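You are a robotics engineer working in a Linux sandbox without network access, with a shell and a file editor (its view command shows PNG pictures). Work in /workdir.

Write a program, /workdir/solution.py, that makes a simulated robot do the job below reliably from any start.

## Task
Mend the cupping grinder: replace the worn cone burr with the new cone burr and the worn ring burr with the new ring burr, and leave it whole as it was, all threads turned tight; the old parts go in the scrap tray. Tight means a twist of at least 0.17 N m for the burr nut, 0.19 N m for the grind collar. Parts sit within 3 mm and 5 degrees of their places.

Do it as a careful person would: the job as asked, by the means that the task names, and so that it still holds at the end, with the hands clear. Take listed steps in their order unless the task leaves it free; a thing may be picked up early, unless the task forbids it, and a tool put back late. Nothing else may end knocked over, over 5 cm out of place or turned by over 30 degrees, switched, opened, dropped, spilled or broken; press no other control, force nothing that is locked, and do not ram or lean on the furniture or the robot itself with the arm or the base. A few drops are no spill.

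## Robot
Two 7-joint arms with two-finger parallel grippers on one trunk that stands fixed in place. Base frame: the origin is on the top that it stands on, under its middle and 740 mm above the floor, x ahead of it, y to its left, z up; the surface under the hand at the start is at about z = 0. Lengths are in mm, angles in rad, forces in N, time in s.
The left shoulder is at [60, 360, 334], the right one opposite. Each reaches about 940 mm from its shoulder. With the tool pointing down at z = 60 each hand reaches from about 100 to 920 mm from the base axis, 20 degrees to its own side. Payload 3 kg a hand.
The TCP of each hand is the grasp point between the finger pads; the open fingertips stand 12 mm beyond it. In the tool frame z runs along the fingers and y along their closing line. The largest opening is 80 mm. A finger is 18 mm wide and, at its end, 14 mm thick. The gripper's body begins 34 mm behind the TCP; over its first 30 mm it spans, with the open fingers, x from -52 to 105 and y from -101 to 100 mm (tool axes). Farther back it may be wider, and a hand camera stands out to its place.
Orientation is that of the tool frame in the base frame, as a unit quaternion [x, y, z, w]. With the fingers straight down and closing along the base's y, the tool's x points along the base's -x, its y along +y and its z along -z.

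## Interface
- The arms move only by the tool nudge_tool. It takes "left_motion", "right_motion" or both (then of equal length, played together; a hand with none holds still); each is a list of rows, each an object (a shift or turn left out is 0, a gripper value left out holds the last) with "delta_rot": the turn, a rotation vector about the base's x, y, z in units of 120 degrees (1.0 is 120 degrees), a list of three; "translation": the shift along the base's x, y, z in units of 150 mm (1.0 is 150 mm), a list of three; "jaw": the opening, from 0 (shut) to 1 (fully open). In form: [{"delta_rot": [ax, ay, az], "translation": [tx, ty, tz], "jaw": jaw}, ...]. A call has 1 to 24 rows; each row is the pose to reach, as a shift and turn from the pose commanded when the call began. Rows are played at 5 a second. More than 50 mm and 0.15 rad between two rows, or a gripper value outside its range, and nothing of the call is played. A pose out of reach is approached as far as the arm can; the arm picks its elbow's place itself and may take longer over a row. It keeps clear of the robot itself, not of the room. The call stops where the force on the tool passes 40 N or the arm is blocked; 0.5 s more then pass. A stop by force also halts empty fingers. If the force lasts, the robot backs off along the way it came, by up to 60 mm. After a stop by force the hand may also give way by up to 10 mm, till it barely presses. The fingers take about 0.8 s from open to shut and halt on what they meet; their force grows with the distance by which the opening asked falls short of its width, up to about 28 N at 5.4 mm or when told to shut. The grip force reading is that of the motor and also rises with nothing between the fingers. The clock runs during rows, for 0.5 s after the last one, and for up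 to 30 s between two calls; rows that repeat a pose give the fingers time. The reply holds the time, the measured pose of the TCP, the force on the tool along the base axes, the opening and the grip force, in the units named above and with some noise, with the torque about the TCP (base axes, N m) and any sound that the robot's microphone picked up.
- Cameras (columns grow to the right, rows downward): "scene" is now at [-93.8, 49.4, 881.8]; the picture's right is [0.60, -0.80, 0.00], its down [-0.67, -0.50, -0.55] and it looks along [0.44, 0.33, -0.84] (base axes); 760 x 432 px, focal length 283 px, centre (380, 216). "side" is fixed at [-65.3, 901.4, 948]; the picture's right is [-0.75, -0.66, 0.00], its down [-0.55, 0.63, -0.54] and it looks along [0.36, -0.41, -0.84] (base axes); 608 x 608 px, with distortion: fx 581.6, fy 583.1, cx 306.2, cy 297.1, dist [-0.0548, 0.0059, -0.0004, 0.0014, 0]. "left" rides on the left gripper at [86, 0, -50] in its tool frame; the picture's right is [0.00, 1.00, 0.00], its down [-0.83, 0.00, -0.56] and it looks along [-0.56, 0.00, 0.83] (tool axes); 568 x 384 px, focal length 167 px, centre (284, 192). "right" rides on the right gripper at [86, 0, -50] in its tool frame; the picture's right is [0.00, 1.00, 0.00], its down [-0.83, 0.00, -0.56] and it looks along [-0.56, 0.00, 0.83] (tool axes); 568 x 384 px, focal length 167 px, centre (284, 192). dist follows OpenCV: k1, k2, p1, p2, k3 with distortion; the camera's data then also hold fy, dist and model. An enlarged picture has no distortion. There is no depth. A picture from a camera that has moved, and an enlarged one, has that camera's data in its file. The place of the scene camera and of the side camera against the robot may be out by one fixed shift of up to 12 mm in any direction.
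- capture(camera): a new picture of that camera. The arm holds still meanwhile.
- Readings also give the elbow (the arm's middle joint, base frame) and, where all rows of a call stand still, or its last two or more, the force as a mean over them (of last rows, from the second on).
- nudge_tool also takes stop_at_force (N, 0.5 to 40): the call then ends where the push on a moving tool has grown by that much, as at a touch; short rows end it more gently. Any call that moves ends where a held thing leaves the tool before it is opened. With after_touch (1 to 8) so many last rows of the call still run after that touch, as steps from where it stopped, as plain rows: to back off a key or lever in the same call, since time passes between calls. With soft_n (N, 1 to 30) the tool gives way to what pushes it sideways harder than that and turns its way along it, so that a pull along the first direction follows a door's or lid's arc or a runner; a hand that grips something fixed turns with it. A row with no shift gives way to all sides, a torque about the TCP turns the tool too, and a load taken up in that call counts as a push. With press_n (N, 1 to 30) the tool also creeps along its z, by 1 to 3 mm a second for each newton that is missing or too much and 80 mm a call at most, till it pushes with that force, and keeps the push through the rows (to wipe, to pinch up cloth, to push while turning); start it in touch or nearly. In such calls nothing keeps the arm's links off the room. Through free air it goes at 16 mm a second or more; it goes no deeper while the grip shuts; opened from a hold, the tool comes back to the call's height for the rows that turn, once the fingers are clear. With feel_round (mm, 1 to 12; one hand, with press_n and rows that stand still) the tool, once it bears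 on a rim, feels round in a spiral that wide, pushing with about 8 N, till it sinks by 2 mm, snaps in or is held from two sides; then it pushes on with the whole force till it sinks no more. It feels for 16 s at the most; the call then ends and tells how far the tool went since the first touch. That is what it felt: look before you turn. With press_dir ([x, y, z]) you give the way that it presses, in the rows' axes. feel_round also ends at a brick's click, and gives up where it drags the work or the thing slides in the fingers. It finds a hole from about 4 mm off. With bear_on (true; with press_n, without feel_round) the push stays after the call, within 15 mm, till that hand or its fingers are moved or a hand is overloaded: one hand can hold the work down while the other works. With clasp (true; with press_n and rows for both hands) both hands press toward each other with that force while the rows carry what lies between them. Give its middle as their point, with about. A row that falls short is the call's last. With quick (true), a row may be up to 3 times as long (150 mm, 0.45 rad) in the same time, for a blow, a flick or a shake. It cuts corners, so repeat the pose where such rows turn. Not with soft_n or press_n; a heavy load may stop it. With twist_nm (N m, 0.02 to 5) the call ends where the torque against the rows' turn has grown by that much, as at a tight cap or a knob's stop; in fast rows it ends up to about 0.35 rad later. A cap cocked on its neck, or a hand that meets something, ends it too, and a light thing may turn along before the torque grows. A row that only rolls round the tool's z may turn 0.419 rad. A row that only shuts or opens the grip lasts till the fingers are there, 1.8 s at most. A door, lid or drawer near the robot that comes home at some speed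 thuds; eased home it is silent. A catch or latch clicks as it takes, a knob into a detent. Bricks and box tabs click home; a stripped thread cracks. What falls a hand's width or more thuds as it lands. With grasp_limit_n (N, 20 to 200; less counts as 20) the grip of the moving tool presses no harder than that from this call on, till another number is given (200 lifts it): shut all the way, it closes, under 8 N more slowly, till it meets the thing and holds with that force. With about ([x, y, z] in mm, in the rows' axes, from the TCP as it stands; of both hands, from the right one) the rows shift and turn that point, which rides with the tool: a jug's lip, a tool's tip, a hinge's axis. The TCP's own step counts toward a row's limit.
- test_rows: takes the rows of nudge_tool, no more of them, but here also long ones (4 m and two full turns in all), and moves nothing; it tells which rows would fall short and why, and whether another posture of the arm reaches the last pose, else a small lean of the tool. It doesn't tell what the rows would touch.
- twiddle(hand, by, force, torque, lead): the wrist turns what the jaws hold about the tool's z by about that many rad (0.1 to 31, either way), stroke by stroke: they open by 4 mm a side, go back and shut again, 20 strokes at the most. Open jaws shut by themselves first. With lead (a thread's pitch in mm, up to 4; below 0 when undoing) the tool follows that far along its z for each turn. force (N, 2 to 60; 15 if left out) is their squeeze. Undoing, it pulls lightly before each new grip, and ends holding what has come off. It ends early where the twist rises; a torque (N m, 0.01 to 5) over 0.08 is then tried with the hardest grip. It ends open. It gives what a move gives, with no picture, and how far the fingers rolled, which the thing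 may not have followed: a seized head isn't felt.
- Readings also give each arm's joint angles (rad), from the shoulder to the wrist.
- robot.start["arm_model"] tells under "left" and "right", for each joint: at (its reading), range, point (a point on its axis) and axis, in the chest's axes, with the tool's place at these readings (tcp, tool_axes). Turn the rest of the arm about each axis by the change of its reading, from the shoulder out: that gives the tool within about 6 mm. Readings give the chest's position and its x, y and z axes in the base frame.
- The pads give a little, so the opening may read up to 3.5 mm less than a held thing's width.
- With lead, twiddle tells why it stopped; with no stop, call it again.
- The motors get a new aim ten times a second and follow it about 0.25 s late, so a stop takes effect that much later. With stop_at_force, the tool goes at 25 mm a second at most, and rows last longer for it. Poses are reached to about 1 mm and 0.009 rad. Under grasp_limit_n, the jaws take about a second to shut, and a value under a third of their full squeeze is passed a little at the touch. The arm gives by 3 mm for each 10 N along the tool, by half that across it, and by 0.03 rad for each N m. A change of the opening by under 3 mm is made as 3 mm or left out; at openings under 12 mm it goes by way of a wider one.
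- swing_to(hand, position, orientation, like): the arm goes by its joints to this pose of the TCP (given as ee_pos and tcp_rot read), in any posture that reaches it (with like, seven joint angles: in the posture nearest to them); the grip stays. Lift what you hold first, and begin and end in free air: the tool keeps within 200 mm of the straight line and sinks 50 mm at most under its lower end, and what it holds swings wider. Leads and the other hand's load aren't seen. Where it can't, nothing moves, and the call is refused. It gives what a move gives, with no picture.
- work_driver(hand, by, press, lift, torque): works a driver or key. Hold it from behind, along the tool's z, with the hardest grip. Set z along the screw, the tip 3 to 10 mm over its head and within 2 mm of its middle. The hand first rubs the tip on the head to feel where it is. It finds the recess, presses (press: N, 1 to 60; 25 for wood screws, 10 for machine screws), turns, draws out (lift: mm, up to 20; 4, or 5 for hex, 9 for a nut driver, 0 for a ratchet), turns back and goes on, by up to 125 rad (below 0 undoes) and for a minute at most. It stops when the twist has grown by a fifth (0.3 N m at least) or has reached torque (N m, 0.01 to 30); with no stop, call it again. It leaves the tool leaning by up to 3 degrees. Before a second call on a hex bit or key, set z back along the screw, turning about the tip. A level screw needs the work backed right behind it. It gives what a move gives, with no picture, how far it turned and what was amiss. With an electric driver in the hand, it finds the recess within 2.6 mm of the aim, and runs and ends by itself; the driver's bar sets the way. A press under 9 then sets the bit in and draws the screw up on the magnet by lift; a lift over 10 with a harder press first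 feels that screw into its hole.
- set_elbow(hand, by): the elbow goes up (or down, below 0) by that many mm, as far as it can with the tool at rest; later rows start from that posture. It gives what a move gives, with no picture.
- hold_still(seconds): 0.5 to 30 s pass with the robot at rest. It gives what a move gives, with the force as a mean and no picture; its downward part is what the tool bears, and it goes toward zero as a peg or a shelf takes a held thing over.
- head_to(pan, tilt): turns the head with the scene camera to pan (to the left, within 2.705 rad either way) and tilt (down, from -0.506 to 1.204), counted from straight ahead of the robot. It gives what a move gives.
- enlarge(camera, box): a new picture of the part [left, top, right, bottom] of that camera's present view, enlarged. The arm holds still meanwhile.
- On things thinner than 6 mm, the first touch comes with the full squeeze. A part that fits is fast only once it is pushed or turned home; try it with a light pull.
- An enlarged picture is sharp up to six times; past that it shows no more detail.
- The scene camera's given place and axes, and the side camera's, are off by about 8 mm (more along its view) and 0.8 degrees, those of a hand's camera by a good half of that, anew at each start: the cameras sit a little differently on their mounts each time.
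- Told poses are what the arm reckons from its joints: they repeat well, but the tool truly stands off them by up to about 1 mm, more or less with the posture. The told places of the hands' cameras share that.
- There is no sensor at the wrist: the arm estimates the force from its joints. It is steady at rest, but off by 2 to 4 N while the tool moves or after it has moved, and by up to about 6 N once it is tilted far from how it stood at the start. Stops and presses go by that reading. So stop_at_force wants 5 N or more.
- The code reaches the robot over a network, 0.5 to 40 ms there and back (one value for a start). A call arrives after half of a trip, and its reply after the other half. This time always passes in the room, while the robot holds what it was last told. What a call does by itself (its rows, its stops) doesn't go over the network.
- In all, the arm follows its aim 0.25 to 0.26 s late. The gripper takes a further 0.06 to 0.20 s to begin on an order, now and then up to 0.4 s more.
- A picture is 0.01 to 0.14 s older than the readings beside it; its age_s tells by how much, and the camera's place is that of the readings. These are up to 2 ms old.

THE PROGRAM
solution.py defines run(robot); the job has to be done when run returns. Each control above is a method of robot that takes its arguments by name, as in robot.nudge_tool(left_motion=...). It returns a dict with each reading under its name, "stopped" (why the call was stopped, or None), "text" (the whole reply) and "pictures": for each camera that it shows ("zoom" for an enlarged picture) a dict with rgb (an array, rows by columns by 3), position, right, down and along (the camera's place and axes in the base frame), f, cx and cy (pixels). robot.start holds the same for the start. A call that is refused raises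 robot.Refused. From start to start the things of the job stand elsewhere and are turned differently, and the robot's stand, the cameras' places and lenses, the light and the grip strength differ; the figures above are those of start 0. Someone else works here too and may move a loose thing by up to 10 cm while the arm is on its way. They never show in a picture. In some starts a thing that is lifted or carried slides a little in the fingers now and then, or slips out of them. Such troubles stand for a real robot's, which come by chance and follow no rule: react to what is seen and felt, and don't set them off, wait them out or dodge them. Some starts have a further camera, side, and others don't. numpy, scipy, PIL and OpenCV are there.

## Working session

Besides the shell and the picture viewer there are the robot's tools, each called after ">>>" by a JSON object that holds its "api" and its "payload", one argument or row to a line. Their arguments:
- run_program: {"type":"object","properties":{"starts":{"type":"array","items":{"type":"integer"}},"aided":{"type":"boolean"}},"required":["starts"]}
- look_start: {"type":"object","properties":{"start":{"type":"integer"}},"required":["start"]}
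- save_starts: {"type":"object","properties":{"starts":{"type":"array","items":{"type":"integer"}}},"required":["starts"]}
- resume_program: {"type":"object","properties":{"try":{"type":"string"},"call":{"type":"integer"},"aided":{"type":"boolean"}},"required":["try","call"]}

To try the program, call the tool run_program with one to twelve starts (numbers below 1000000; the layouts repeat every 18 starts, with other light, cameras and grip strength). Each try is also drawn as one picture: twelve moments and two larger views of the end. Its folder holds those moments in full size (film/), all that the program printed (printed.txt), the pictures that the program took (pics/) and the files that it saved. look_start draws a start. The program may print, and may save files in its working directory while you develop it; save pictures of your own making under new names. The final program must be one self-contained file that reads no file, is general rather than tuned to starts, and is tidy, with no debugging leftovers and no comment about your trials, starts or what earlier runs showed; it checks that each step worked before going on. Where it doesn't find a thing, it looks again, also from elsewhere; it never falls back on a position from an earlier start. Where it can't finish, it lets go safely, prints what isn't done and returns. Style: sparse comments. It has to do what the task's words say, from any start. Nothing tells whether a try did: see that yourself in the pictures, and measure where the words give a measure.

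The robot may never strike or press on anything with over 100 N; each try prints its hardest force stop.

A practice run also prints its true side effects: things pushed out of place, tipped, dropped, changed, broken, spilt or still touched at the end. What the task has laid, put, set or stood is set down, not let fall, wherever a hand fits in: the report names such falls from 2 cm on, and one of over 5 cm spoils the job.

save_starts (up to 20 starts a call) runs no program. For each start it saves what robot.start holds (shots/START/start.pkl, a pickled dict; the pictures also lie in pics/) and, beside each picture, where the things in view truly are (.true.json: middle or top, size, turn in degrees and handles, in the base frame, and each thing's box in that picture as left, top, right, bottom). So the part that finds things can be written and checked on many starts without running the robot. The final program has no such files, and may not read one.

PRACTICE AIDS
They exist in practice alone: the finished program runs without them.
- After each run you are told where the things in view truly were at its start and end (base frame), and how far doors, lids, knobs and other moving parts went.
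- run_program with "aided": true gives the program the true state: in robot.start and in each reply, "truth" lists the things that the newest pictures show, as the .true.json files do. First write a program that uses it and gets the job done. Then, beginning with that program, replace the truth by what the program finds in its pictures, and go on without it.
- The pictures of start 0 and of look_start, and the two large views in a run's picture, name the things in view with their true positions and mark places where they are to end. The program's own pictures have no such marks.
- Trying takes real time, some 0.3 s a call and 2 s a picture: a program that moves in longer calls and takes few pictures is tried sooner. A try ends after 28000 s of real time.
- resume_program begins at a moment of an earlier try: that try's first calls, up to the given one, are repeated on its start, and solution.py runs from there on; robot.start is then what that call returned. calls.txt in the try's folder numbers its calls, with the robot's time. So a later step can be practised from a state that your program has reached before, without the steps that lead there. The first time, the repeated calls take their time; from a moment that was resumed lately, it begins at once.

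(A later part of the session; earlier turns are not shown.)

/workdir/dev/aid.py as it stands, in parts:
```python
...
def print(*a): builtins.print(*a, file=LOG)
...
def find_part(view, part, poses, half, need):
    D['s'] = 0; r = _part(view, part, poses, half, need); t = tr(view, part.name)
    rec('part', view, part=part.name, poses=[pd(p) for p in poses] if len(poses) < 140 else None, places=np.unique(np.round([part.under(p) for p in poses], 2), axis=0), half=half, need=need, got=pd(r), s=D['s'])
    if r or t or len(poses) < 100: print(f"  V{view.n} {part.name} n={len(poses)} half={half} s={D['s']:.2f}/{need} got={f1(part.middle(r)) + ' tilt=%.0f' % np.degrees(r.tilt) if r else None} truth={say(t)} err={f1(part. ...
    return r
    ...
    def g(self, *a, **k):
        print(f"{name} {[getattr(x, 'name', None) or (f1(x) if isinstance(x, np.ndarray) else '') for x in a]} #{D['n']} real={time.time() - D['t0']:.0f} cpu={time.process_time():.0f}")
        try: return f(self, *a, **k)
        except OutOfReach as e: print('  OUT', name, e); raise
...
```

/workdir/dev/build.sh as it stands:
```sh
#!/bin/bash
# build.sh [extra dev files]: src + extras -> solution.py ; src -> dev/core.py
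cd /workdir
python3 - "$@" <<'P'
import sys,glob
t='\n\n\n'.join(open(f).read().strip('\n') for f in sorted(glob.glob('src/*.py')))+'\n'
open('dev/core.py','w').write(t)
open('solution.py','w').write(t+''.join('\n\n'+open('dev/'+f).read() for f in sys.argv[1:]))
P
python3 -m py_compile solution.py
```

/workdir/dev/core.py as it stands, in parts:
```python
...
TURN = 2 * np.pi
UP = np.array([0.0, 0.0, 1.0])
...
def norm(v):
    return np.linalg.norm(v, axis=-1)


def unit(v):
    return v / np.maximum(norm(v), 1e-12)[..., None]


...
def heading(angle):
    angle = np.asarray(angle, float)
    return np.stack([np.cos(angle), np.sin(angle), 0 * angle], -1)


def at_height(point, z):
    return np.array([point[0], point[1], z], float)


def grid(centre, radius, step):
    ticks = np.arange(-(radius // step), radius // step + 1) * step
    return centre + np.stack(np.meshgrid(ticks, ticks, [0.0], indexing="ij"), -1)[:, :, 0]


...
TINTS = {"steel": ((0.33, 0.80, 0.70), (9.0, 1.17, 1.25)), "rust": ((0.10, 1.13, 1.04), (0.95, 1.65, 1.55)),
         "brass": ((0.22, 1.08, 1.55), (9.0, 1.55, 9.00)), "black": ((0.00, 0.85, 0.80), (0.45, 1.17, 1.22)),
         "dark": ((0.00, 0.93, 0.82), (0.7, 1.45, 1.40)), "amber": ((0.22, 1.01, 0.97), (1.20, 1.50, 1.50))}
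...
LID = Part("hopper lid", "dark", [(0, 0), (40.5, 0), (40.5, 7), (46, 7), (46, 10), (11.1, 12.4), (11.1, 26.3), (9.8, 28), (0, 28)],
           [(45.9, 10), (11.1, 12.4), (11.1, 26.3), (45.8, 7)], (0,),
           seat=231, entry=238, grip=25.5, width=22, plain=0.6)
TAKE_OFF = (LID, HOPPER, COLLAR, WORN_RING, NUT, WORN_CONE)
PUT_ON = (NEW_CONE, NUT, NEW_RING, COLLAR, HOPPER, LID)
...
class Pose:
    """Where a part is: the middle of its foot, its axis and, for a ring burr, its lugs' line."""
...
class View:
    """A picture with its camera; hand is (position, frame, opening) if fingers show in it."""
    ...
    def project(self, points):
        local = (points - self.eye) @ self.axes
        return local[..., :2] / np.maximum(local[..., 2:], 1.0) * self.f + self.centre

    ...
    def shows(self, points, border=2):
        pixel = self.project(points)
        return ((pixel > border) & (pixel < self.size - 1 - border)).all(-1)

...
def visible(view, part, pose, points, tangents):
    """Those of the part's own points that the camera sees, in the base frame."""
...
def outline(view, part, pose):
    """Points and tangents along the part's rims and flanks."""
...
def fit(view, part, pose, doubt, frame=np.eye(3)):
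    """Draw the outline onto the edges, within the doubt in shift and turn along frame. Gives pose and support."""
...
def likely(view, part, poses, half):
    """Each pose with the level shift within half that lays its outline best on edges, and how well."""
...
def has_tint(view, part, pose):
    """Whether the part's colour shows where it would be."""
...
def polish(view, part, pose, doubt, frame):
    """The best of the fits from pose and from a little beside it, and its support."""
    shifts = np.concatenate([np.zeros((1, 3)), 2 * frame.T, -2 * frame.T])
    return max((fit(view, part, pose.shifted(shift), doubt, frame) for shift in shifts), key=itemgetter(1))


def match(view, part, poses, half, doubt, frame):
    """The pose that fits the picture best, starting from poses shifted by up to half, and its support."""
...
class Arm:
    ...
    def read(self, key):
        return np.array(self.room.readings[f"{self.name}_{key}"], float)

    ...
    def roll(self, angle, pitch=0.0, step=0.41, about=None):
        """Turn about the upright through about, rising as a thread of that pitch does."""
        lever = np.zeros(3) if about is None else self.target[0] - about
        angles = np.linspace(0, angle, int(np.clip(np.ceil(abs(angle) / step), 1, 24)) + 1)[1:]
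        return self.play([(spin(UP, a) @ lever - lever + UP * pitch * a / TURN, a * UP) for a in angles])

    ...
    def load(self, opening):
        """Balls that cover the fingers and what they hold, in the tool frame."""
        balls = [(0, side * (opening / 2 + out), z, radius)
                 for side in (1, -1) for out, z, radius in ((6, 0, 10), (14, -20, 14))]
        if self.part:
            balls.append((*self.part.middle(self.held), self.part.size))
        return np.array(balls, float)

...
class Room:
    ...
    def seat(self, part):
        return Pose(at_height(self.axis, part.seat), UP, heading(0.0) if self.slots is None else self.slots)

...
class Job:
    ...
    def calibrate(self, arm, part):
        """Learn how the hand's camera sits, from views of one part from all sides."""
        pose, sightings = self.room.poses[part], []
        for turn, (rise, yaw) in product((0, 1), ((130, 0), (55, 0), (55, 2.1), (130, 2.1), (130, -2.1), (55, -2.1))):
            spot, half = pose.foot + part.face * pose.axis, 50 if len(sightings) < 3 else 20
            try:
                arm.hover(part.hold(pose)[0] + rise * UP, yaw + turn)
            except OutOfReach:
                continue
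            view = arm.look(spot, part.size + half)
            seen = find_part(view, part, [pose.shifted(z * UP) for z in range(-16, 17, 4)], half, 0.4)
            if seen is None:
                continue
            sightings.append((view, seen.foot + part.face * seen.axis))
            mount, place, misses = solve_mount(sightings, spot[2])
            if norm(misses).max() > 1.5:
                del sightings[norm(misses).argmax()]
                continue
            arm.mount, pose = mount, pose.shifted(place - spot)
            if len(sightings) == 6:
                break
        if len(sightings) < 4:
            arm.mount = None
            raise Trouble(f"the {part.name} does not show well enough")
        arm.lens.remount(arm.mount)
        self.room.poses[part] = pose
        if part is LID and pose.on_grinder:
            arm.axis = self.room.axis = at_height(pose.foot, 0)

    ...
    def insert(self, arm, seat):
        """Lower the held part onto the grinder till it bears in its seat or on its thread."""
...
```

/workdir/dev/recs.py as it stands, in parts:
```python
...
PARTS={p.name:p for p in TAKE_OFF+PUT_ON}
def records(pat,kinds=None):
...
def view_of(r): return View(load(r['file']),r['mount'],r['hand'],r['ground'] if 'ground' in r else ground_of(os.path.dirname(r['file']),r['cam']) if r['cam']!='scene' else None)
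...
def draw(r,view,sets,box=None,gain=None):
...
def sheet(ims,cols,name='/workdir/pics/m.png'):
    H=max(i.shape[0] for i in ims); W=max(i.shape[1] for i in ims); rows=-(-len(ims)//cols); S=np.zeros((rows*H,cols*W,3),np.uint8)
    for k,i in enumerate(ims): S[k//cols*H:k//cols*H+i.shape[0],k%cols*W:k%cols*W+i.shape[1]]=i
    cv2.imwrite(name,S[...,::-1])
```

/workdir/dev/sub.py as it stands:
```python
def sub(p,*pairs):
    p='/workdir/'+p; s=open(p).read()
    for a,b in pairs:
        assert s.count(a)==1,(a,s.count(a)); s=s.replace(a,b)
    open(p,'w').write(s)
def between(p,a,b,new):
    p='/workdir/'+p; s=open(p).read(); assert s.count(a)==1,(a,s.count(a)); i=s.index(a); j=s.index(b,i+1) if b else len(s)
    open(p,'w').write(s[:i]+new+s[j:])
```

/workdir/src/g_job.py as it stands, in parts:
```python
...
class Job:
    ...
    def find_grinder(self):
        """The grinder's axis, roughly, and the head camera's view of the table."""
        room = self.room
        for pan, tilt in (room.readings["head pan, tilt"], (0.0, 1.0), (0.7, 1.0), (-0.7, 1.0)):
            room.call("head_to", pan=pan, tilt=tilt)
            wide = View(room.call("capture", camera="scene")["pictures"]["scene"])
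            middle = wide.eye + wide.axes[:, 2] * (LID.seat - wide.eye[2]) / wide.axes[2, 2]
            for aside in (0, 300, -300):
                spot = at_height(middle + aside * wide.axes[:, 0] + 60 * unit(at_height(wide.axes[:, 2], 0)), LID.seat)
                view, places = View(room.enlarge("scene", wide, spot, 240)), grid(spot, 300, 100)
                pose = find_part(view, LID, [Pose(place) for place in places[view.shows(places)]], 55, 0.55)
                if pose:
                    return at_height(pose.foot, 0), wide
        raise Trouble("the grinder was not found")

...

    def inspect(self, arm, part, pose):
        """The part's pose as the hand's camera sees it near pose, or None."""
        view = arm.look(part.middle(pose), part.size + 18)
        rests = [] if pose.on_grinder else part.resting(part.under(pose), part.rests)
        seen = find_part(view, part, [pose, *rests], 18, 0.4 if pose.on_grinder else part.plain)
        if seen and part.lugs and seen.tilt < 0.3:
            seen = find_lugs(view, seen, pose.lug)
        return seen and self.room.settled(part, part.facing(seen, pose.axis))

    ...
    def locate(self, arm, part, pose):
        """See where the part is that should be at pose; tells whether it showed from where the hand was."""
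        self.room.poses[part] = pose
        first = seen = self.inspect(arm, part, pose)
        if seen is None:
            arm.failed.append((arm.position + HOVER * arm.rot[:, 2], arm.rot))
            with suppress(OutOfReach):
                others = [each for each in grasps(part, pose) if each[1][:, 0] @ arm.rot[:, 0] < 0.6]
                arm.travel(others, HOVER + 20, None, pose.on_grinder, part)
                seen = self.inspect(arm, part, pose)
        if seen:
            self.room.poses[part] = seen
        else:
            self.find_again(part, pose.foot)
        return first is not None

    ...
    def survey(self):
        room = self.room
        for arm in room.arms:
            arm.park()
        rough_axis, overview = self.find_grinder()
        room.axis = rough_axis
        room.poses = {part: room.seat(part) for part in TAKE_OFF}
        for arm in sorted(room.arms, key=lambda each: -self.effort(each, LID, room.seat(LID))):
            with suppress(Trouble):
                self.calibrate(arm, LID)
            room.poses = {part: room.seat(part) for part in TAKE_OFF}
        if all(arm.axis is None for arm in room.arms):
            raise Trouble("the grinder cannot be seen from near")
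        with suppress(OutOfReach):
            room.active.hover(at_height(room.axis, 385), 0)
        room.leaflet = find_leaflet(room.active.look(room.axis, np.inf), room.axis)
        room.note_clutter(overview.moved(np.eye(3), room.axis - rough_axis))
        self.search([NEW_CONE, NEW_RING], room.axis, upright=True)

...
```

View /tmp/v185.png

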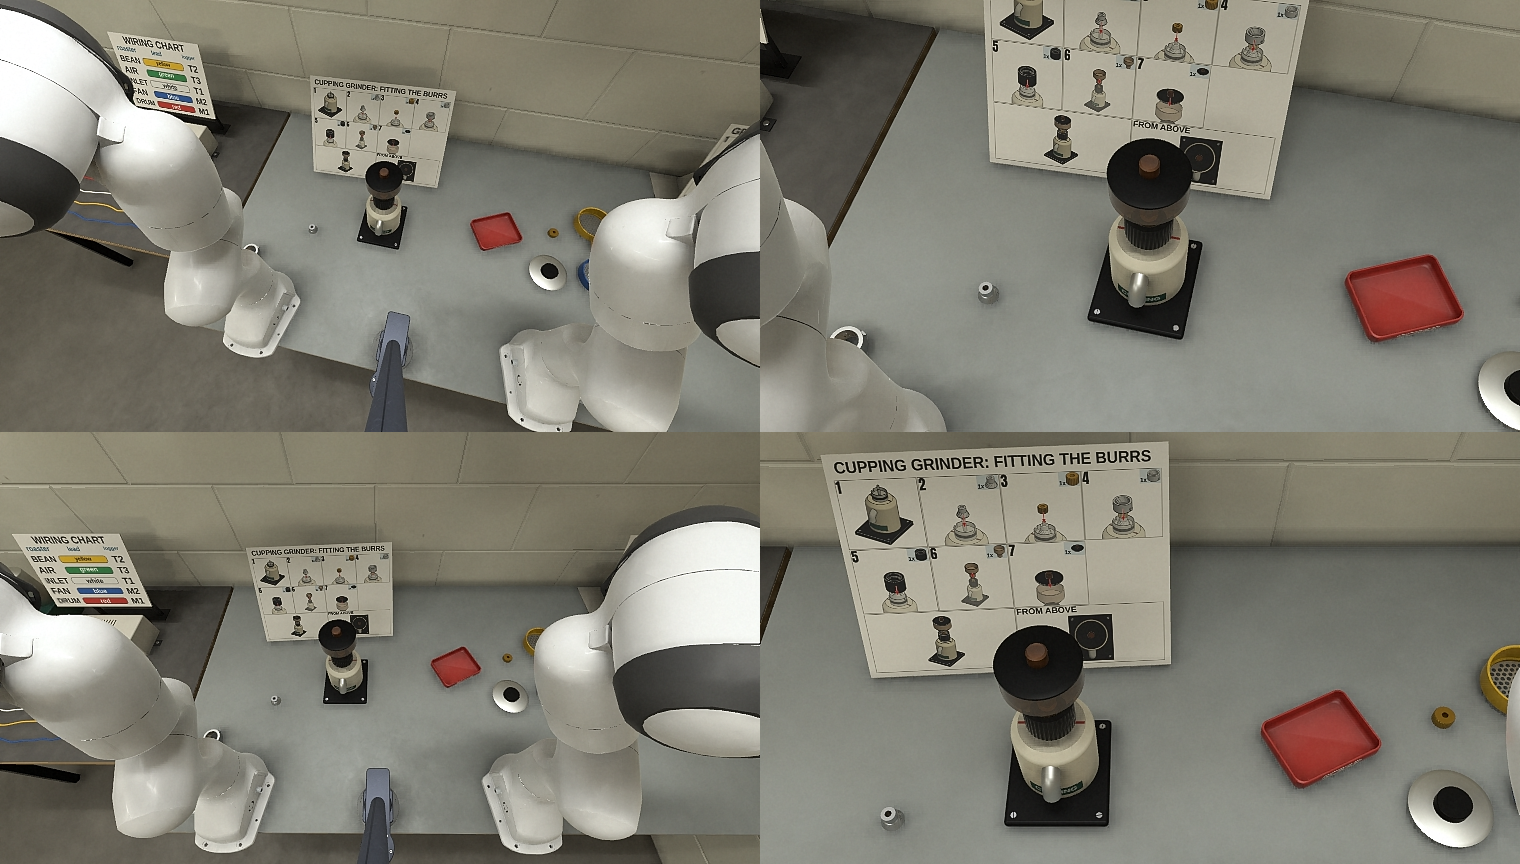

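```bash
cd /workdir && cat dev/v0.py | head -30; cat > dev/t_find.py <<'P'
import sys; sys.path.insert(0,'/workdir/dev')
from core import *
import core
from v0 import load
np.set_printoptions(precision=2,suppress=True,linewidth=200)
def tint(view, part, pose):
    round_ = heading(np.arange(24) * TURN / 24)
    points = np.concatenate([radius * round_ + height * UP for radius, height in (part.section + np.roll(part.section, 1, 0)) / 2])
    colours = view.colours(view.project(visible(view, part, pose, points, points)[0]))
    colours = (colours[~np.isnan(colours[:, 0])] + 6) / (view.ground + 6)
    return np.median(np.column_stack([colours.mean(1), colours[:, :2] / colours[:, 1:]]), 0)
if __name__=='__main__':
  d='runs/036_start185/pics/'
  for f in ['010','015','020','025']:
    v=View(load(d+f+'_zoom.png'))
    true=Pose(np.array([356,100,231.]))
    if not v.shows(true.foot): continue
    p,_=likely(v,LID,[true],40)[0]
    p,s=polish(v,LID,p,(3,3,2,.03,.03,.1),np.eye(3))
    print(f,p.foot,s,'ground',v.ground,'tint',tint(v,LID,p),has_tint(v,LID,p),TINTS['dark'])
P
OMP_NUM_THREADS=1 python3 dev/t_find.py
```

```text
import numpy as np, cv2, json, glob
from PIL import Image
from scipy.optimize import least_squares
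from scipy.spatial.transform import Rotation as Rot
np.set_printoptions(precision=2, suppress=True, linewidth=160)
def load(f):
    j=json.load(open(f[:-4]+'.json')); j={k:(np.array(v) if isinstance(v,list) else v) for k,v in j.items()}; j['rgb']=np.array(Image.open(f).convert('RGB')); return j
def cam(p,m):
    R=np.array([p['right'],p['down'],p['along']]).T; R=Rot.from_matrix(R).as_matrix()
    return p['position']+R@m[:3], R@Rot.from_rotvec(m[3:6]/100).as_matrix()
def pr(p,m,X):
    c,R=cam(p,m); d=(X-c)@R; return d[...,:2]/d[...,2:]*p['f']+[p['cx']-.5,p['cy']-.5]
def circ(c,r,z,a): return np.stack([c[0]+r*np.cos(a),c[1]+r*np.sin(a),z+0*a],-1)
def edges(p,m,c,r,z,k):
    a=np.linspace(0,2*np.pi,120,endpoint=False); u=pr(p,m,circ(c,r,z,a)); t=pr(p,m,circ(c,r,z,a+.01))-u; n=t[:,::-1]*[1,-1]; n/=np.linalg.norm(n,axis=1)[:,None]
    s=np.arange(-k,k+.1,.5); P=(u[:,None]+s[None,:,None]*n[:,None]).astype(np.float32)
    im=cv2.GaussianBlur(p['rgb'].astype(np.float32),(0,0),1); v=cv2.remap(im,P[...,0],P[...,1],cv2.INTER_LINEAR,borderValue=(np.nan,)*3)
    g=np.nan_to_num(np.linalg.norm(np.gradient(v,axis=1),axis=2)); i=g.argmax(1); ok=(g.max(1)>2.0)&(i>0)&(i<len(s)-1)
    return a[ok],P[np.arange(120),i][ok],n[ok]
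010 [374.83 108.19 233.69] 0.4455727415141814 ground [131.43 129.81 119.62] tint [0.34 1.28 1.14] True ((0.0, 0.93, 0.82), (0.7, 1.45, 1.4))
015 [372.46 110.04 233.51] 0.4435828022271717 ground [129.36 127.25 115.12] tint [0.35 1.27 1.12] True ((0.0, 0.93, 0.82), (0.7, 1.45, 1.4))
020 [372.95 101.15 233.95] 0.40943722578532515 ground [131.26 130.44 119.8 ] tint [0.36 1.29 1.14] True ((0.0, 0.93, 0.82), (0.7, 1.45, 1.4))
```

```bash
cd /workdir && cat > dev/t_find2.py <<'P'
import sys; sys.path.insert(0,'/workdir/dev')
from t_find import *
from recs import draw, sheet
d='runs/036_start185/pics/'
ims=[]
for f in ['010','015']:
    v=View(load(d+f+'_zoom.png'))
    for dz in (-20,0,20):
        true=Pose(np.array([356,100,231.+dz]))
        p,m=likely(v,LID,[true],45)[0]
        p,s=polish(v,LID,p,(3,3,2,.03,.03,.1),np.eye(3))
        print(f,dz,p.foot,round(m,2),round(s,2))
        ims.append(draw(dict(file=d+f+'_zoom.png',run=f,n=dz),v,[(outline(v,LID,p)[0],(0,255,0))],(p.foot,70)))
sheet(ims,3,'/tmp/m185.png')
P
OMP_NUM_THREADS=1 python3 dev/t_find2.py; python3 - <<'P'
import glob,re,numpy as np
v=[]
for f in sorted(glob.glob('/workdir/runs/0[23]*_start*/log.txt')):
    for l in open(f):
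        m=re.match(r'\s+V(\d+) hopper lid n=(\d+) half=55 s=([\d.]+)/([\d.]+) got=(.*?) truth=(.*)',l)
        if m: v.append((float(m[3]),f.split('/')[3],m[1],m[5][:5],m[6][-25:]))
v.sort()
print(len(v)); 
for x in v[:25]: print(x)
print(np.percentile([x[0] for x in v],[5,10,25,50,75,95]))
P
```

```text
010 -20 [390.82 112.45 212.87] 0.51 0.31
010 0 [374.83 108.19 233.69] 0.59 0.45
010 20 [359.66 105.05 253.32] 0.78 0.68
015 -20 [388.63 117.1  211.03] 0.52 0.31
015 0 [372.46 110.04 233.51] 0.62 0.44
015 20 [357.58 106.38 253.42] 0.81 0.71
83
(0.56, '034_start161', '8', '[294.', 'lt=0 err=[-11.5 0.3 -2.7]')
(0.58, '035_start176', '8', '[365.', ' tilt=0 err=[9.9 5.5 2.9]')
(0.59, '026_start63', '7', '[366.', 'lt=0 err=[10.1 -12.4 2.7]')
(0.59, '028_start79', '8', '[375.', 'tilt=0 err=[19.2 4.8 2.8]')
(0.61, '031_start106', '8', '[332.', 'tilt=0 err=[26.4 4.5 2.4]')
(0.62, '033_start151', '9', '[362.', 'tilt=0 err=[6.5 11.2 2.9]')
(0.62, '033_start157', '8', '[258.', ' tilt=0 err=[2.5 2.8 2.9]')
(0.62, '034_start168', '8', '[373.', 'tilt=0 err=[17.2 1.8 3.0]')
(0.63, '033_start145', '7', '[308.', 'tilt=0 err=[2.1 -9.3 2.8]')
(0.63, '035_start184', '8', '[373.', 'ilt=0 err=[17.9 -0.8 2.9]')
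(0.65, '032_start143', '8', '[318.', 'tilt=0 err=[12.4 9.1 3.0]')
(0.7, '028_start88', '7', '[311.', 'ilt=0 err=[5.9 -12.4 2.5]')
(0.7, '031_start121', '7', '[263.', ' tilt=0 err=[7.3 8.9 2.9]')
(0.7, '035_start174', '8', '[366.', 'tilt=0 err=[10.8 5.1 2.8]')
(0.71, '028_start83', '8', '[352.', 'ilt=0 err=[-3.7 -4.5 2.9]')
(0.74, '028_start74', '8', '[297.', 'tilt=0 err=[-8.5 1.5 3.0]')
(0.74, '032_start160', '8', '[321.', 'tilt=0 err=[15.2 4.1 2.7]')
(0.74, '035_start182', '7', '[319.', 'ilt=0 err=[13.1 -3.4 2.7]')
(0.75, '026_start67', '7', '[254.', 't=0 err=[-1.2 -13.7 -2.7]')
(0.76, '026_start59', '7', '[352.', 'ilt=0 err=[-3.5 13.3 2.6]')
(0.76, '035_start179', '8', '[310.', 'tilt=0 err=[4.9 -6.9 2.5]')
(0.77, '032_start131', '7', '[357.', 'ilt=0 err=[1.6 -22.1 2.4]')
(0.78, '026_start65', '7', '[367.', 'ilt=0 err=[11.6 -3.6 2.6]')
(0.78, '031_start96', '7', '[360.', ' tilt=0 err=[4.4 5.0 2.8]')
(0.78, '035_start183', '7', '[301.', 'ilt=0 err=[-4.2 0.7 -0.1]')
[0.611 0.63  0.765 0.83  0.85  0.88 ]
```

View /tmp/m185.png

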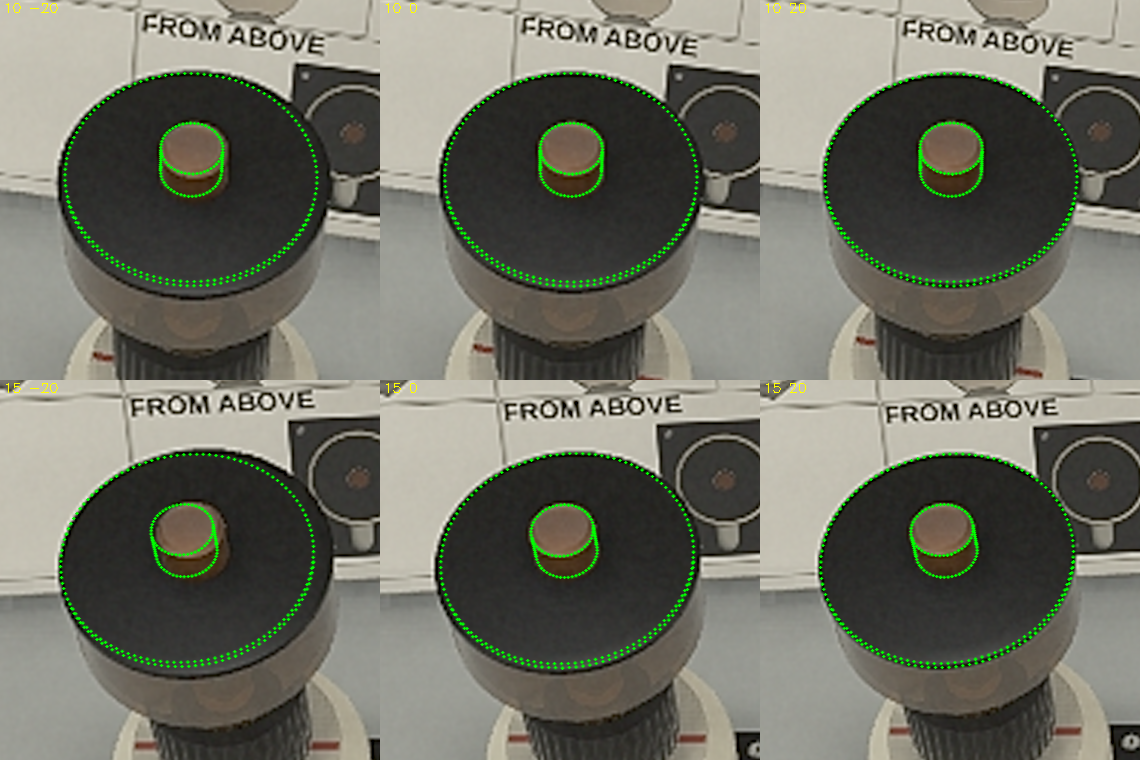

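```bash
cd /workdir && cat > dev/t_find3.py <<'P'
import sys,time,glob,os,json,re; sys.path.insert(0,'/workdir/dev')
from t_find import *
G={0:(356,400),1:(306,50),2:(306,50),3:(306,50),4:(356,100),5:(356,100),6:(356,0),7:(356,100),8:(306,50),9:(356,0),10:(356,0),11:(356,200),12:(356,0),13:(256,50),14:(356,50),15:(356,100),16:(306,350),17:(306,150)}
seen=set(); part=int(sys.argv[1])
for d in sorted(glob.glob('runs/0[23]*_start*'),reverse=True):
    n=int(d.split('start')[1])
    if n in seen or n%2!=part: continue
    fs=sorted(glob.glob(d+'/pics/*.png'),key=lambda f:int(os.path.basename(f).split('_')[0])); fs=[f for f in fs if '/000_' not in f]
    if len(fs)<2 or 'scene' not in fs[0] or 'zoom' not in fs[1]: continue
    seen.add(n)
    wide,view=View(load(fs[0])),View(load(fs[1]))
    middle = wide.eye + wide.axes[:, 2] * (LID.seat - wide.eye[2]) / wide.axes[2, 2]
    spot = at_height(middle + 60 * unit(at_height(wide.axes[:, 2], 0)), LID.seat)
    places=grid(spot,300,100); places=places[view.shows(places)]
    t=time.process_time()
    poses=[Pose(p+z*UP) for p in places for z in range(-48,49,16)]
    p,s=match(view,LID,poses,55,(3,3,2,.03,.03,.1),np.eye(3)); t=time.process_time()-t
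    true=np.array([*G[n%18],231.])
    q,sq=match(view,LID,[x for x in poses if norm((x.foot-true)[:2])>160],55,(3,3,2,.03,.03,.1),np.eye(3))
    print(n,'s=%.2f'%s,'err',p.foot-true,'tint',tint(view,LID,p),'false %.2f'%sq,'t=%.1f'%t,flush=True)
P
export OMP_NUM_THREADS=1; (timeout 560 python3 dev/t_find3.py 0 > /tmp/f0.txt &  timeout 560 python3 dev/t_find3.py 1 > /tmp/f1.txt; wait); cat /tmp/f0.txt /tmp/f1.txt | sort -t= -k2 | awk 'NR<=25'; wc -l /tmp/f0.txt /tmp/f1.txt
```

```text
63 s=0.31 err [-10.02 -12.49 -48.06] tint [0.51 1.17 1.14] false 0.00 t=1.0
183 s=0.78 err [-4.39  0.64 -0.13] tint [0.38 1.29 1.14] false 0.28 t=1.4
79 s=0.81 err [ 7.29  2.4  18.56] tint [0.36 1.32 1.19] false 0.34 t=1.3
73 s=0.82 err [ 18.26  -7.82 -13.3 ] tint [0.37 1.27 1.18] false 0.33 t=1.3
85 s=0.82 err [ 5.74 -6.45  2.82] tint [0.39 1.3  1.15] false 0.36 t=1.2
103 s=0.82 err [-2.08  4.49 13.28] tint [0.36 1.28 1.13] false 0.39 t=1.3
102 s=0.82 err [-2.34 -4.57 14.1 ] tint [0.36 1.28 1.16] false 0.33 t=1.4
151 s=0.82 err [-3.44  8.37 16.9 ] tint [0.35 1.3  1.17] false 0.44 t=1.3
67 s=0.83 err [  4.54 -13.48 -13.27] tint [0.42 1.25 1.09] false 0.27 t=1.2
149 s=0.83 err [ -0.56 -13.13   2.3 ] tint [0.37 1.27 1.12] false 0.35 t=1.3
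163 s=0.83 err [-8.3  -3.25 13.27] tint [0.34 1.31 1.19] false 0.44 t=1.3
191 s=0.83 err [2.43 8.24 2.31] tint [0.33 1.25 1.09] false 0.38 t=1.4
193 s=0.84 err [  3.74   7.21 -13.58] tint [0.4  1.28 1.13] false 0.40 t=1.3
65 s=0.84 err [ 3.13 -7.02 14.38] tint [0.36 1.27 1.15] false 0.49 t=1.2
99 s=0.84 err [ 3.25 11.96 13.91] tint [0.32 1.29 1.16] false 0.43 t=1.3
187 s=0.84 err [ 4.31  8.71 18.58] tint [0.35 1.3  1.14] false 0.36 t=1.4
180 s=0.84 err [ 5.21 -8.49 -0.15] tint [0.45 1.24 1.1 ] false 0.25 t=1.4
181 s=0.84 err [ 7.75  3.31 -0.66] tint [0.37 1.28 1.13] false 0.25 t=1.3
62 s=0.84 err [-1.4   0.01 -1.72] tint [0.38 1.29 1.16] false 0.41 t=1.2
176 s=0.84 err [-1.95  3.69 18.99] tint [0.35 1.3  1.17] false 0.40 t=1.4
196 s=0.84 err [-12.09  -1.78  -2.02] tint [0.42 1.25 1.14] false 0.34 t=1.3
75 s=0.84 err [-17.01 -10.95  13.45] tint [0.35 1.29 1.14] false 0.40 t=1.3
192 s=0.84 err [-2.66  0.34  1.91] tint [0.37 1.27 1.16] false 0.34 t=1.3
169 s=0.84 err [-5.46 -7.34 14.32] tint [0.31 1.29 1.16] false 0.44 t=1.3
165 s=0.84 err [1.98 9.98 2.45] tint [0.36 1.26 1.13] false 0.39 t=1.3
  54 /tmp/f0.txt
  52 /tmp/f1.txt
 106 total
```

```bash
cd /workdir && ls -d runs/*start63; cat > dev/t_find4.py <<'P'
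import sys,time,glob,os,json,re; sys.path.insert(0,'/workdir/dev')
from t_find import *
from recs import draw, sheet
d=sorted(glob.glob('runs/0[23]*_start63'))[-1]
fs=sorted(glob.glob(d+'/pics/*.png'),key=lambda f:int(os.path.basename(f).split('_')[0])); fs=[f for f in fs if '/000_' not in f]
print(fs[:3])
wide,view=View(load(fs[0])),View(load(fs[1]))
middle = wide.eye + wide.axes[:, 2] * (LID.seat - wide.eye[2]) / wide.axes[2, 2]
spot = at_height(middle + 60 * unit(at_height(wide.axes[:, 2], 0)), LID.seat)
places=grid(spot,300,100); places=places[view.shows(places)]
poses=[Pose(p+z*UP) for p in places for z in range(-48,49,16)]
L=sorted(likely(view,LID,poses,55),key=itemgetter(1),reverse=True)
for p,m in L[:16]: print(p.foot,round(m,2),tint(view,LID,p),has_tint(view,LID,p),round(fit(view,LID,p,(3,3,2,.03,.03,.1))[1],2))
sheet([draw(dict(file=fs[1],run='63',n=0),view,[(outline(view,LID,L[0][0])[0],(0,255,0))])],1,'/tmp/m63.png')
P
OMP_NUM_THREADS=1 python3 dev/t_find4.py; cat /tmp/f0.txt /tmp/f1.txt | sed 's/.*false //' | sort | tail -5; cat /tmp/f0.txt /tmp/f1.txt | grep "^185 "
```

```text
runs/026_start63
runs/027_start63
['runs/027_start63/pics/073_scene.png', 'runs/027_start63/pics/074_zoom.png', 'runs/027_start63/pics/075_side.png']
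[346.52 -11.82 183.  ] 0.36 [0.51 1.17 1.14] True 0.29
[336.16 -11.08 199.  ] 0.35 [0.5  1.16 1.13] True 0.26
[325.81  -9.6  215.  ] 0.32 [0.51 1.16 1.14] True 0.24
[308.64  -9.6  199.  ] 0.32 [0.31 1.01 1.01] True 0.26
[469.44  64.51 215.  ] 0.3 [0.46 0.99 0.99] True 0.27
[306.42  -7.38 247.  ] 0.3 [0.51 1.16 1.14] True 0.28
[313.98  -8.12 231.  ] 0.3 [0.51 1.15 1.13] True 0.27
[501.41  67.47 183.  ] 0.29 [0.54 0.99 0.99] True 0.2
[456.13  63.03 231.  ] 0.29 [0.53 0.99 0.99] True 0.27
[482.76  65.99 199.  ] 0.29 [0.48 0.99 0.99] True 0.25
[294.59  -7.38 263.  ] 0.27 [0.49 1.14 1.13] True 0.25
[306.42  46.76 215.  ] 0.27 [1.15 0.99 0.98] False 0.24
[300.67  -7.38 247.  ] 0.27 [0.51 1.15 1.13] True 0.28
[296.81  47.5  231.  ] 0.27 [1.15 0.99 0.98] False 0.25
[308.8   46.76 215.  ] 0.26 [1.14 0.99 0.98] False 0.23
[494.59  67.47 183.  ] 0.26 [0.49 0.99 0.99] True 0.21
0.46 t=1.3
0.47 t=1.4
0.48 t=1.3
0.49 t=1.2
0.49 t=1.4
185 s=0.87 err [-4.83  3.21 33.65] tint [0.35 1.28 1.14] false 0.37 t=1.4
```

```bash
cd /workdir && python3 - <<'P'
import sys; sys.path.insert(0,'dev')
from sub import sub
sub('src/g_job.py',
('''        """The grinder's axis, roughly, and the head camera's view of the table."""
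''','''        """Where the head camera, which sits only roughly as told, has the lid; and its view of the table."""
'''),
('''                pose = find_part(view, LID, [Pose(place) for place in places[view.shows(places)]], 55, 0.55)
                if pose:
                    return at_height(pose.foot, 0), wide
''','''                poses = [Pose(place + z * UP) for place in places[view.shows(places)] for z in range(-48, 49, 16)]
                pose = find_part(view, LID, poses, 55, 0.6)
                if pose:
                    return pose.foot, wide
'''),
('''        rough_axis, overview = self.find_grinder()
        room.axis = rough_axis
''','''        rough, overview = self.find_grinder()
        room.axis = at_height(rough, 0)
'''),
('room.axis - rough_axis))','room.seat(LID).foot - rough))'))
P
dev/build.sh aid.py; python3 - <<'P'
import glob,re,numpy as np
np.set_printoptions(precision=2,suppress=True,linewidth=200)
M=[];first=[];cal=[]
for f in sorted(glob.glob('/workdir/runs/0[23]*_start*/log.txt')):
    L=open(f).read().split('\n'); cur=None; k=0
    for l in L:
        if l.startswith('calibrate'):
            if cur: M.append(cur)
            cur=None;k=0
        m=re.match(r'\s+MOUNT \[(.*?)\] at=\[(.*?)\] miss=\[(.*?)\]',l)
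        if m: cur=([float(x) for x in m[1].split()],max(float(x) for x in m[3].split()),len(m[3].split()),f.split('/')[3])
        m=re.match(r'\s+V(\d+) hopper lid n=9 half=(\d+) s=([\d.]+)/0.4 got=(.*?) truth=.*err=(.*)',l)
        if m:
            cal.append((float(m[3]),f.split('/')[3],m[1],m[5]))
            if k==0 and m[5]: first.append([float(x) for x in m[5].strip('[]').split()])
            k+=1
    if cur: M.append(cur)
A=np.array([m[0] for m in M]); print(len(A)); print('sd',A.std(0),'max',abs(A).max(0)); print('z sorted',np.sort(A[:,2]))
print('miss',np.percentile([m[1] for m in M],[50,90,99,100]),'n',np.bincount([m[2] for m in M]))
F=np.array(first); print('first err sd',F.std(0),'min',F.min(0),'max',F.max(0))
cal.sort(); print(len(cal)); 
for c in cal[:12]: print(c)
P
```

```text
166
sd [2.73 2.58 5.48 0.38 0.28 0.2 ] max [ 7.14  7.92 17.09  1.16  0.73  0.51]
z sorted [-13.09 -12.18 -11.1  -10.26  -9.93  -9.47  -9.4   -9.22  -9.11  -8.99  -8.99  -8.66  -8.49  -8.42  -7.95  -7.92  -7.32  -7.31  -6.99  -6.98  -6.8   -6.57  -6.55  -6.41  -6.4   -6.26  -6.22  -5.91
  -5.88  -5.84  -5.8   -5.7   -5.05  -4.95  -4.63  -4.63  -4.61  -4.55  -4.46  -4.41  -4.16  -3.99  -3.91  -3.88  -3.85  -3.8   -3.74  -3.73  -3.56  -3.53  -3.5   -3.35  -3.31  -3.25  -3.14  -2.84
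  -2.41  -2.31  -2.07  -2.06  -1.85  -1.71  -1.55  -1.53  -1.5   -1.5   -1.41  -1.4   -1.38  -1.38  -1.23  -1.09  -1.    -0.94  -0.85  -0.77  -0.77  -0.69  -0.61  -0.6   -0.58  -0.46  -0.34  -0.3
  -0.24   0.23   0.28   0.34   0.6    0.63   0.65   0.74   0.75   0.87   0.98   1.01   1.01   1.05   1.12   1.13   1.19   1.57   1.6    1.62   1.65   1.69   1.71   1.84   1.93   1.93   1.94   2.01
   2.12   2.21   2.27   2.35   2.54   2.59   2.97   2.98   3.17   3.32   3.35   3.48   3.52   3.6    3.76   4.     4.05   4.09   4.21   4.26   4.33   4.44   4.47   4.52   4.59   4.89   5.01   5.2
   5.46   5.47   5.67   5.93   5.94   6.34   6.41   6.67   6.69   6.88   6.98   7.09   7.21   7.41   7.42   7.51   7.74   7.82   8.33  10.42  10.68  10.69  10.71  11.76  13.49  17.09]
miss [0.4 0.6 0.9 0.9] n [  0   0   0   0   0   0 166]
first err sd [4.04 3.09 4.62] min [ -9.1  -6.9 -11.4] max [11.   9.3 14.6]
996
(0.77, '034_start170', '30', '[-6.6 8.2 -0.1]')
(0.8, '026_start54', '33', '[-4.7 -2.2 0.1]')
(0.8, '026_start63', '14', '[3.5 4.4 0.3]')
(0.8, '032_start126', '14', '[-0.2 11.2 0.0]')
(0.8, '032_start137', '13', '[1.7 -0.7 0.5]')
(0.8, '032_start137', '15', '[-2.7 1.7 0.2]')
(0.8, '034_start165', '13', '[3.3 -3.8 0.4]')
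(0.8, '035_start165', '13', '[3.5 -3.8 0.6]')
(0.81, '026_start56', '15', '[-3.1 1.6 0.0]')
(0.81, '028_start73', '14', '[0.8 5.7 0.2]')
(0.81, '031_start94', '14', '[-4.8 1.1 -0.1]')
(0.81, '034_start168', '30', '[-2.1 2.2 0.0]')
```

```bash
cd /workdir && python3 - <<'P'
import sys; sys.path.insert(0,'dev')
from sub import sub
sub('src/g_job.py',('for z in range(-16, 17, 4)]','for z in range(-24, 25, 4)]'))
P
dev/build.sh aid.py; cat > dev/t_tint.py <<'P'
import sys,collections; sys.path.insert(0,'/workdir/dev')
from recs import *
from t_find import tint
out=[]
for pat in sys.argv[2:]:
  for r in records(pat,('part','held')):
    if r['got'] is None or r['cam']=='scene' or r['t'] is None: continue
    p=PARTS[r['part']]; pose=Pose(*r['got'])
    if norm(p.middle(pose)-r['t']['centre'])>8: continue
    if r['kind']=='part' and r['half']>18 and r['n']%3: continue
    v=view_of(r)
    try: t=tint(v,p,pose)
    except Exception: continue
    out.append((r['part'],r['kind'],bool(pose.on_grinder),r['run'],r['n'],t,r.get('s'),r.get('need')))
pickle.dump(out,open(sys.argv[1],'wb'))
P
export OMP_NUM_THREADS=1; (timeout 570 python3 dev/t_tint.py /tmp/t0.pkl '03[23]_*' '028_*' & timeout 570 python3 dev/t_tint.py /tmp/t1.pkl '03[145]_*' '026_*'; wait)
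python3 - <<'P'
import sys,pickle,collections; sys.path.insert(0,'/workdir/dev')
from core import *
np.set_printoptions(precision=2,suppress=True,linewidth=200)
O=pickle.load(open('/tmp/t0.pkl','rb'))+pickle.load(open('/tmp/t1.pkl','rb'))
P={p.name:p for p in TAKE_OFF+PUT_ON}
d=collections.defaultdict(list)
for o in O: d[o[0],o[1],o[2] and o[1]=='part'].append(o[5])
for k in sorted(d):
    A=np.array(d[k]); A=A[np.isfinite(A).all(1)]; lo,hi=map(np.array,TINTS[P[k[0]].colour]); L=np.log(A); m,s=L.mean(0),L.std(0)
    print(f'{str(k):40}',len(A),'min',A.min(0),'max',A.max(0),'| bounds',lo,hi,'sig',((m-np.log(lo+1e-3))/s).round(1),((np.log(hi)-m)/s).round(1))
P
```

```text
('bean hopper', 'held', False)           313 min [0.42 1.11 1.05] max [0.71 1.17 1.17] | bounds [0.22 1.01 0.97] [1.2 1.5 1.5] sig [10.6 11.3  7.6] [ 9.9 25.4 16.2]
('bean hopper', 'part', False)           156 min [0.42 1.11 1.07] max [0.72 1.17 1.17] | bounds [0.22 1.01 0.97] [1.2 1.5 1.5] sig [11.1 12.2  7.4] [ 9.1 29.2 15.4]
('bean hopper', 'part', True)            156 min [0.5  1.13 1.11] max [0.67 1.21 1.2 ] | bounds [0.22 1.01 0.97] [1.2 1.5 1.5] sig [14.4 13.4 10.6] [10.9 24.5 16.1]
('burr nut', 'held', False)              340 min [0.4  0.95 1.12] max [1.56 1.34 2.52] | bounds [0.22 1.08 1.55] [9.   1.55 9.  ] sig [4.9 4.1 2.8] [12.2  4.7 11.8]
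('burr nut', 'part', False)              180 min [0.38 1.12 1.43] max [0.91 1.32 2.66] | bounds [0.22 1.08 1.55] [9.   1.55 9.  ] sig [7.4 6.3 4.4] [21.6  7.3 14.2]
('burr nut', 'part', True)               170 min [0.5  1.22 1.81] max [1.09 1.33 2.42] | bounds [0.22 1.08 1.55] [9.   1.55 9.  ] sig [ 7.8 11.4  6.4] [19.5 13.5 31.7]
('grind collar', 'held', False)          309 min [0.13 0.99 0.96] max [0.31 1.05 1.05] | bounds [0.   0.85 0.8 ] [0.45 1.17 1.22] sig [35.  17.2 11.6] [ 5.  14.1 10. ]
('grind collar', 'part', False)          154 min [0.16 0.98 0.95] max [0.33 1.03 1.03] | bounds [0.   0.85 0.8 ] [0.45 1.17 1.22] sig [34.8 19.  12. ] [ 4.5 16.8 12.4]
('grind collar', 'part', True)           161 min [0.15 0.99 0.97] max [0.3  1.05 1.05] | bounds [0.   0.85 0.8 ] [0.45 1.17 1.22] sig [41.3 19.1 13.7] [ 5.6 14.1 12.5]
('hopper lid', 'held', False)            314 min [0.2  1.01 0.94] max [0.38 1.29 1.19] | bounds [0.   0.93 0.82] [0.7  1.45 1.4 ] sig [42.8  4.4  5.2] [7.1 5.8 5.1]
('hopper lid', 'part', False)            165 min [0.23 1.07 0.96] max [0.44 1.29 1.17] | bounds [0.   0.93 0.82] [0.7  1.45 1.4 ] sig [46.   6.9  6.5] [6.5 5.1 5.8]
('hopper lid', 'part', True)             477 min [0.24 1.04 0.97] max [0.43 1.3  1.19] | bounds [0.   0.93 0.82] [0.7  1.45 1.4 ] sig [57.4  7.9  7.1] [7.6 5.9 7. ]
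('new cone burr', 'held', False)         194 min [0.44 0.95 0.91] max [1.17 1.04 1.07] | bounds [0.33 0.8  0.7 ] [9.   1.17 1.25] sig [ 6.2 15.  10.9] [16.2 10.6  6.8]
('new cone burr', 'part', False)         379 min [0.54 0.94 0.86] max [1.29 1.01 1.02] | bounds [0.33 0.8  0.7 ] [9.   1.17 1.25] sig [ 7.2 13.6  9.8] [19.2 12.7  9. ]
('new cone burr', 'part', True)          80 min [0.57 0.98 0.95] max [0.89 1.03 1.05] | bounds [0.33 0.8  0.7 ] [9.   1.17 1.25] sig [ 9.2 23.  16.7] [30.3 17.3 11.5]
('new ring burr', 'held', False)         202 min [0.59 0.95 0.91] max [1.28 1.04 1.07] | bounds [0.33 0.8  0.7 ] [9.   1.17 1.25] sig [ 7.2 12.9 11.3] [18.9 10.2  8.6]
('new ring burr', 'part', False)         406 min [0.46 0.94 0.85] max [1.78 1.04 1.07] | bounds [0.33 0.8  0.7 ] [9.   1.17 1.25] sig [ 3.8 10.   7. ] [10.9  9.4  6.5]
('new ring burr', 'part', True)          242 min [0.45 0.99 0.96] max [0.87 1.04 1.09] | bounds [0.33 0.8  0.7 ] [9.   1.17 1.25] sig [ 5.2 22.  14.2] [23.9 14.1  9. ]
('worn cone burr', 'held', False)        225 min [0.17 1.08 0.97] max [0.43 1.41 1.34] | bounds [0.1  1.13 1.04] [0.95 1.65 1.55] sig [5.2 2.5 2. ] [7.3 4.  3.5]
('worn cone burr', 'part', False)        93 min [0.28 1.29 1.15] max [0.6  1.42 1.3 ] | bounds [0.1  1.13 1.04] [0.95 1.65 1.55] sig [8.8 8.1 5.1] [4.9 8.2 8.2]
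('worn cone burr', 'part', True)         84 min [0.24 1.22 1.09] max [0.43 1.35 1.27] | bounds [0.1  1.13 1.04] [0.95 1.65 1.55] sig [9.8 5.  3.8] [8.9 9.5 7.5]
('worn ring burr', 'held', False)        170 min [0.15 1.22 1.08] max [0.37 1.43 1.36] | bounds [0.1  1.13 1.04] [0.95 1.65 1.55] sig [4.9 6.8 4.2] [8.2 7.2 4.4]
('worn ring burr', 'part', False)        81 min [0.17 1.3  1.14] max [0.51 1.41 1.28] | bounds [0.1  1.13 1.04] [0.95 1.65 1.55] sig [ 6.6 10.9  6.3] [ 6.3 11.5  9.5]
('worn ring burr', 'part', True)         163 min [0.23 1.24 1.15] max [0.4  1.36 1.32] | bounds [0.1  1.13 1.04] [0.95 1.65 1.55] sig [10.5  7.3  5.2] [ 9.9 12.2  7.8]
```

```bash
cd /workdir && python3 - <<'P'
import sys; sys.path.insert(0,'dev')
from sub import sub
sub('src/g_job.py',
('''    def inspect(self, arm, part, pose):
        """The part's pose as the hand's camera sees it near pose, or None."""
''','''    def inspect(self, arm, part, pose, slack=0.0):
        """The part's pose as the hand's camera sees it near pose, or None; slack lets a fainter outline do."""
'''),
('18, 0.4 if pose.on_grinder else part.plain)','18, (0.4 if pose.on_grinder else part.plain) - slack)'),
('first = seen = self.inspect(arm, part, pose)','first = seen = self.inspect(arm, part, pose, 0.05)'),
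('''                seen = self.inspect(arm, part, pose)
        if seen:''','''                seen = self.inspect(arm, part, pose, 0.05)
        if seen:'''))
P
dev/build.sh aid.py; python3 - <<'P'
import glob,re,numpy as np,collections
np.set_printoptions(precision=2,suppress=True,linewidth=200)
W={'hopper lid':22,'bean hopper':3,'grind collar':58,'worn ring burr':43.6,'new ring burr':43.6,'burr nut':22,'worn cone burr':18,'new cone burr':18}
G=collections.defaultdict(list); TW=[]; PULL=collections.defaultdict(list); gs=[]
for f in sorted(glob.glob('/workdir/runs/0[23]*_start*/log.txt')):
    run=f.split('/')[3]; part=None; mode=None; tw=[]; prev=None; g=[]
    for l in open(f):
        m=re.match(r"(take|screw_on|tighten_nut|tighten_collar|unscrew|install|insert|set_down|lay_aside|remove|scrap|recover) \[(.*?)\] #",l)
        if m:
            mode=m[1]
            for p in W:
                if p in m[2]: part=p
        m=re.match(r"\s+#(\d+) t=\d+ \w n(\d+) d=\[(.*?)\] rz=(\S+)( jaw=\d+)?.* p=\[(.*?)\].*F=\[(.*?)\] Tz=(\S+) o=(\S+) g=(\d+)",l)
        if m:
            if m[5]==' jaw=0': G[part].append((float(m[9])-W[part],run,m[1])); g.append(int(m[10]))
            if mode=='tighten_collar' and m[5] and m[5]!=' jaw=0' and prev: tw.append(float(prev[8])-float(m[8]))
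            if mode=='unscrew' and m[3]=='0.0 0.0 4.0' and prev: PULL[part].append(float(m[6].split()[2])-float(prev[6].split()[2]))
            prev=m
    if tw: TW.append((np.round(tw[-4:],2).tolist(),len(tw),run,np.median(g)))
    if g: gs.append(np.median(g))
for p,v in G.items():
    v.sort(); a=np.array([x[0] for x in v]); print(f'{p:16}',len(a),np.percentile(a,[0,1,5,50,95,100]),'bound',round(-2.2-W[p]/30,2),[(round(x[0],1),x[1][4:],x[2]) for x in v[:3]])
print('grip',np.percentile(gs,[0,5,25,50,75,100]))
TW.sort(key=lambda x:min(x[0][-2:]))
for t in TW[:14]: print(t)
print('rounds',np.percentile([t[1] for t in TW],[0,50,90,100]))
for p,v in PULL.items(): print(p,np.histogram(v,np.arange(-1,6,.5))[0])
P
```

```text
hopper lid       157 [-1.4  -1.34 -1.2  -1.   -0.8  -0.7 ] bound -2.93 [(-1.4, 'start58', '60'), (-1.4, 'start137', '524'), (-1.3, 'start83', '524')]
bean hopper      156 [-1.1  -1.1  -1.1  -0.25  0.5   0.7 ] bound -2.3 [(-1.1, 'start67', '76'), (-1.1, 'start74', '80'), (-1.1, 'start88', '97')]
grind collar     1113 [-58.   -0.3  -0.3   0.5   0.8   0.9] bound -4.13 [(-58.0, 'start73', '449'), (-1.3, 'start73', '446'), (-0.4, 'start84', '458')]
new cone burr    94 [-1.3 -1.3 -1.3 -1.  -0.7 -0.6] bound -2.8 [(-1.3, 'start84', '272'), (-1.3, 'start94', '254'), (-1.3, 'start99', '250')]
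worn ring burr   81 [-0.8  -0.72 -0.3  -0.1   0.1   0.1 ] bound -3.65 [(-0.8, 'start144', '202'), (-0.7, 'start176', '136'), (-0.4, 'start165', '141')]
burr nut         1813 [-14.7  -0.4  -0.4   0.    0.4   0.5] bound -2.93 [(-14.7, 'start82', '554'), (-0.7, 'start165', '1438'), (-0.7, 'start165', '1445')]
worn cone burr   89 [-1.4  -1.31 -1.26 -0.9  -0.6  -0.5 ] bound -2.8 [(-1.4, 'start150', '234'), (-1.3, 'start83', '241'), (-1.3, 'start84', '252')]
new ring burr    102 [-0.8 -0.8 -0.7 -0.4  0.1  0.2] bound -3.65 [(-0.8, 'start69', '380'), (-0.8, 'start69', '399'), (-0.8, 'start83', '411')]
grip [21. 24. 27. 32. 37. 45.]
([0.24, 0.56, 0.37, -0.01], 9, '031_start105', np.float64(24.0))
([-0.23, 0.5, 1.15, -0.01], 7, '031_start94', np.float64(45.0))
([-0.01, 0.34, 0.49, -0.01], 7, '032_start126', np.float64(26.0))
([-0.12, 0.31, 0.37, -0.01], 7, '032_start137', np.float64(33.0))
([0.26, 0.29, 0.93, -0.01], 9, '032_start142', np.float64(26.0))
([0.22, 0.82, 0.5, -0.01], 9, '033_start146', np.float64(29.0))
([0.01, 0.33, 0.27, -0.01], 7, '033_start156', np.float64(41.0))
([0.0, 0.28, 0.76, -0.01], 7, '033_start157', np.float64(30.0))
([0.03, 0.59, 0.34, -0.01], 7, '034_start170', np.float64(29.0))
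([0.02, 0.34, 0.3, -0.01], 7, '035_start181', np.float64(21.0))
([-0.03, 0.3, 0.82, -0.01], 7, '035_start182', np.float64(44.0))
([-0.05, 0.31, 0.47, -0.01], 7, '035_start183', np.float64(26.0))
([0.25, 0.95, 0.71, -0.01], 8, '035_start184', np.float64(27.0))
([0.01, 0.3, 0.39, 0.0], 7, '031_start102', np.float64(28.0))
rounds [7. 7. 8. 9.]
grind collar [  0   0 252   0   0   0   0   3  16  26  31   8   0]
burr nut [  0   0 615   3   3   4   1   0  10  37  36   5   1]
```

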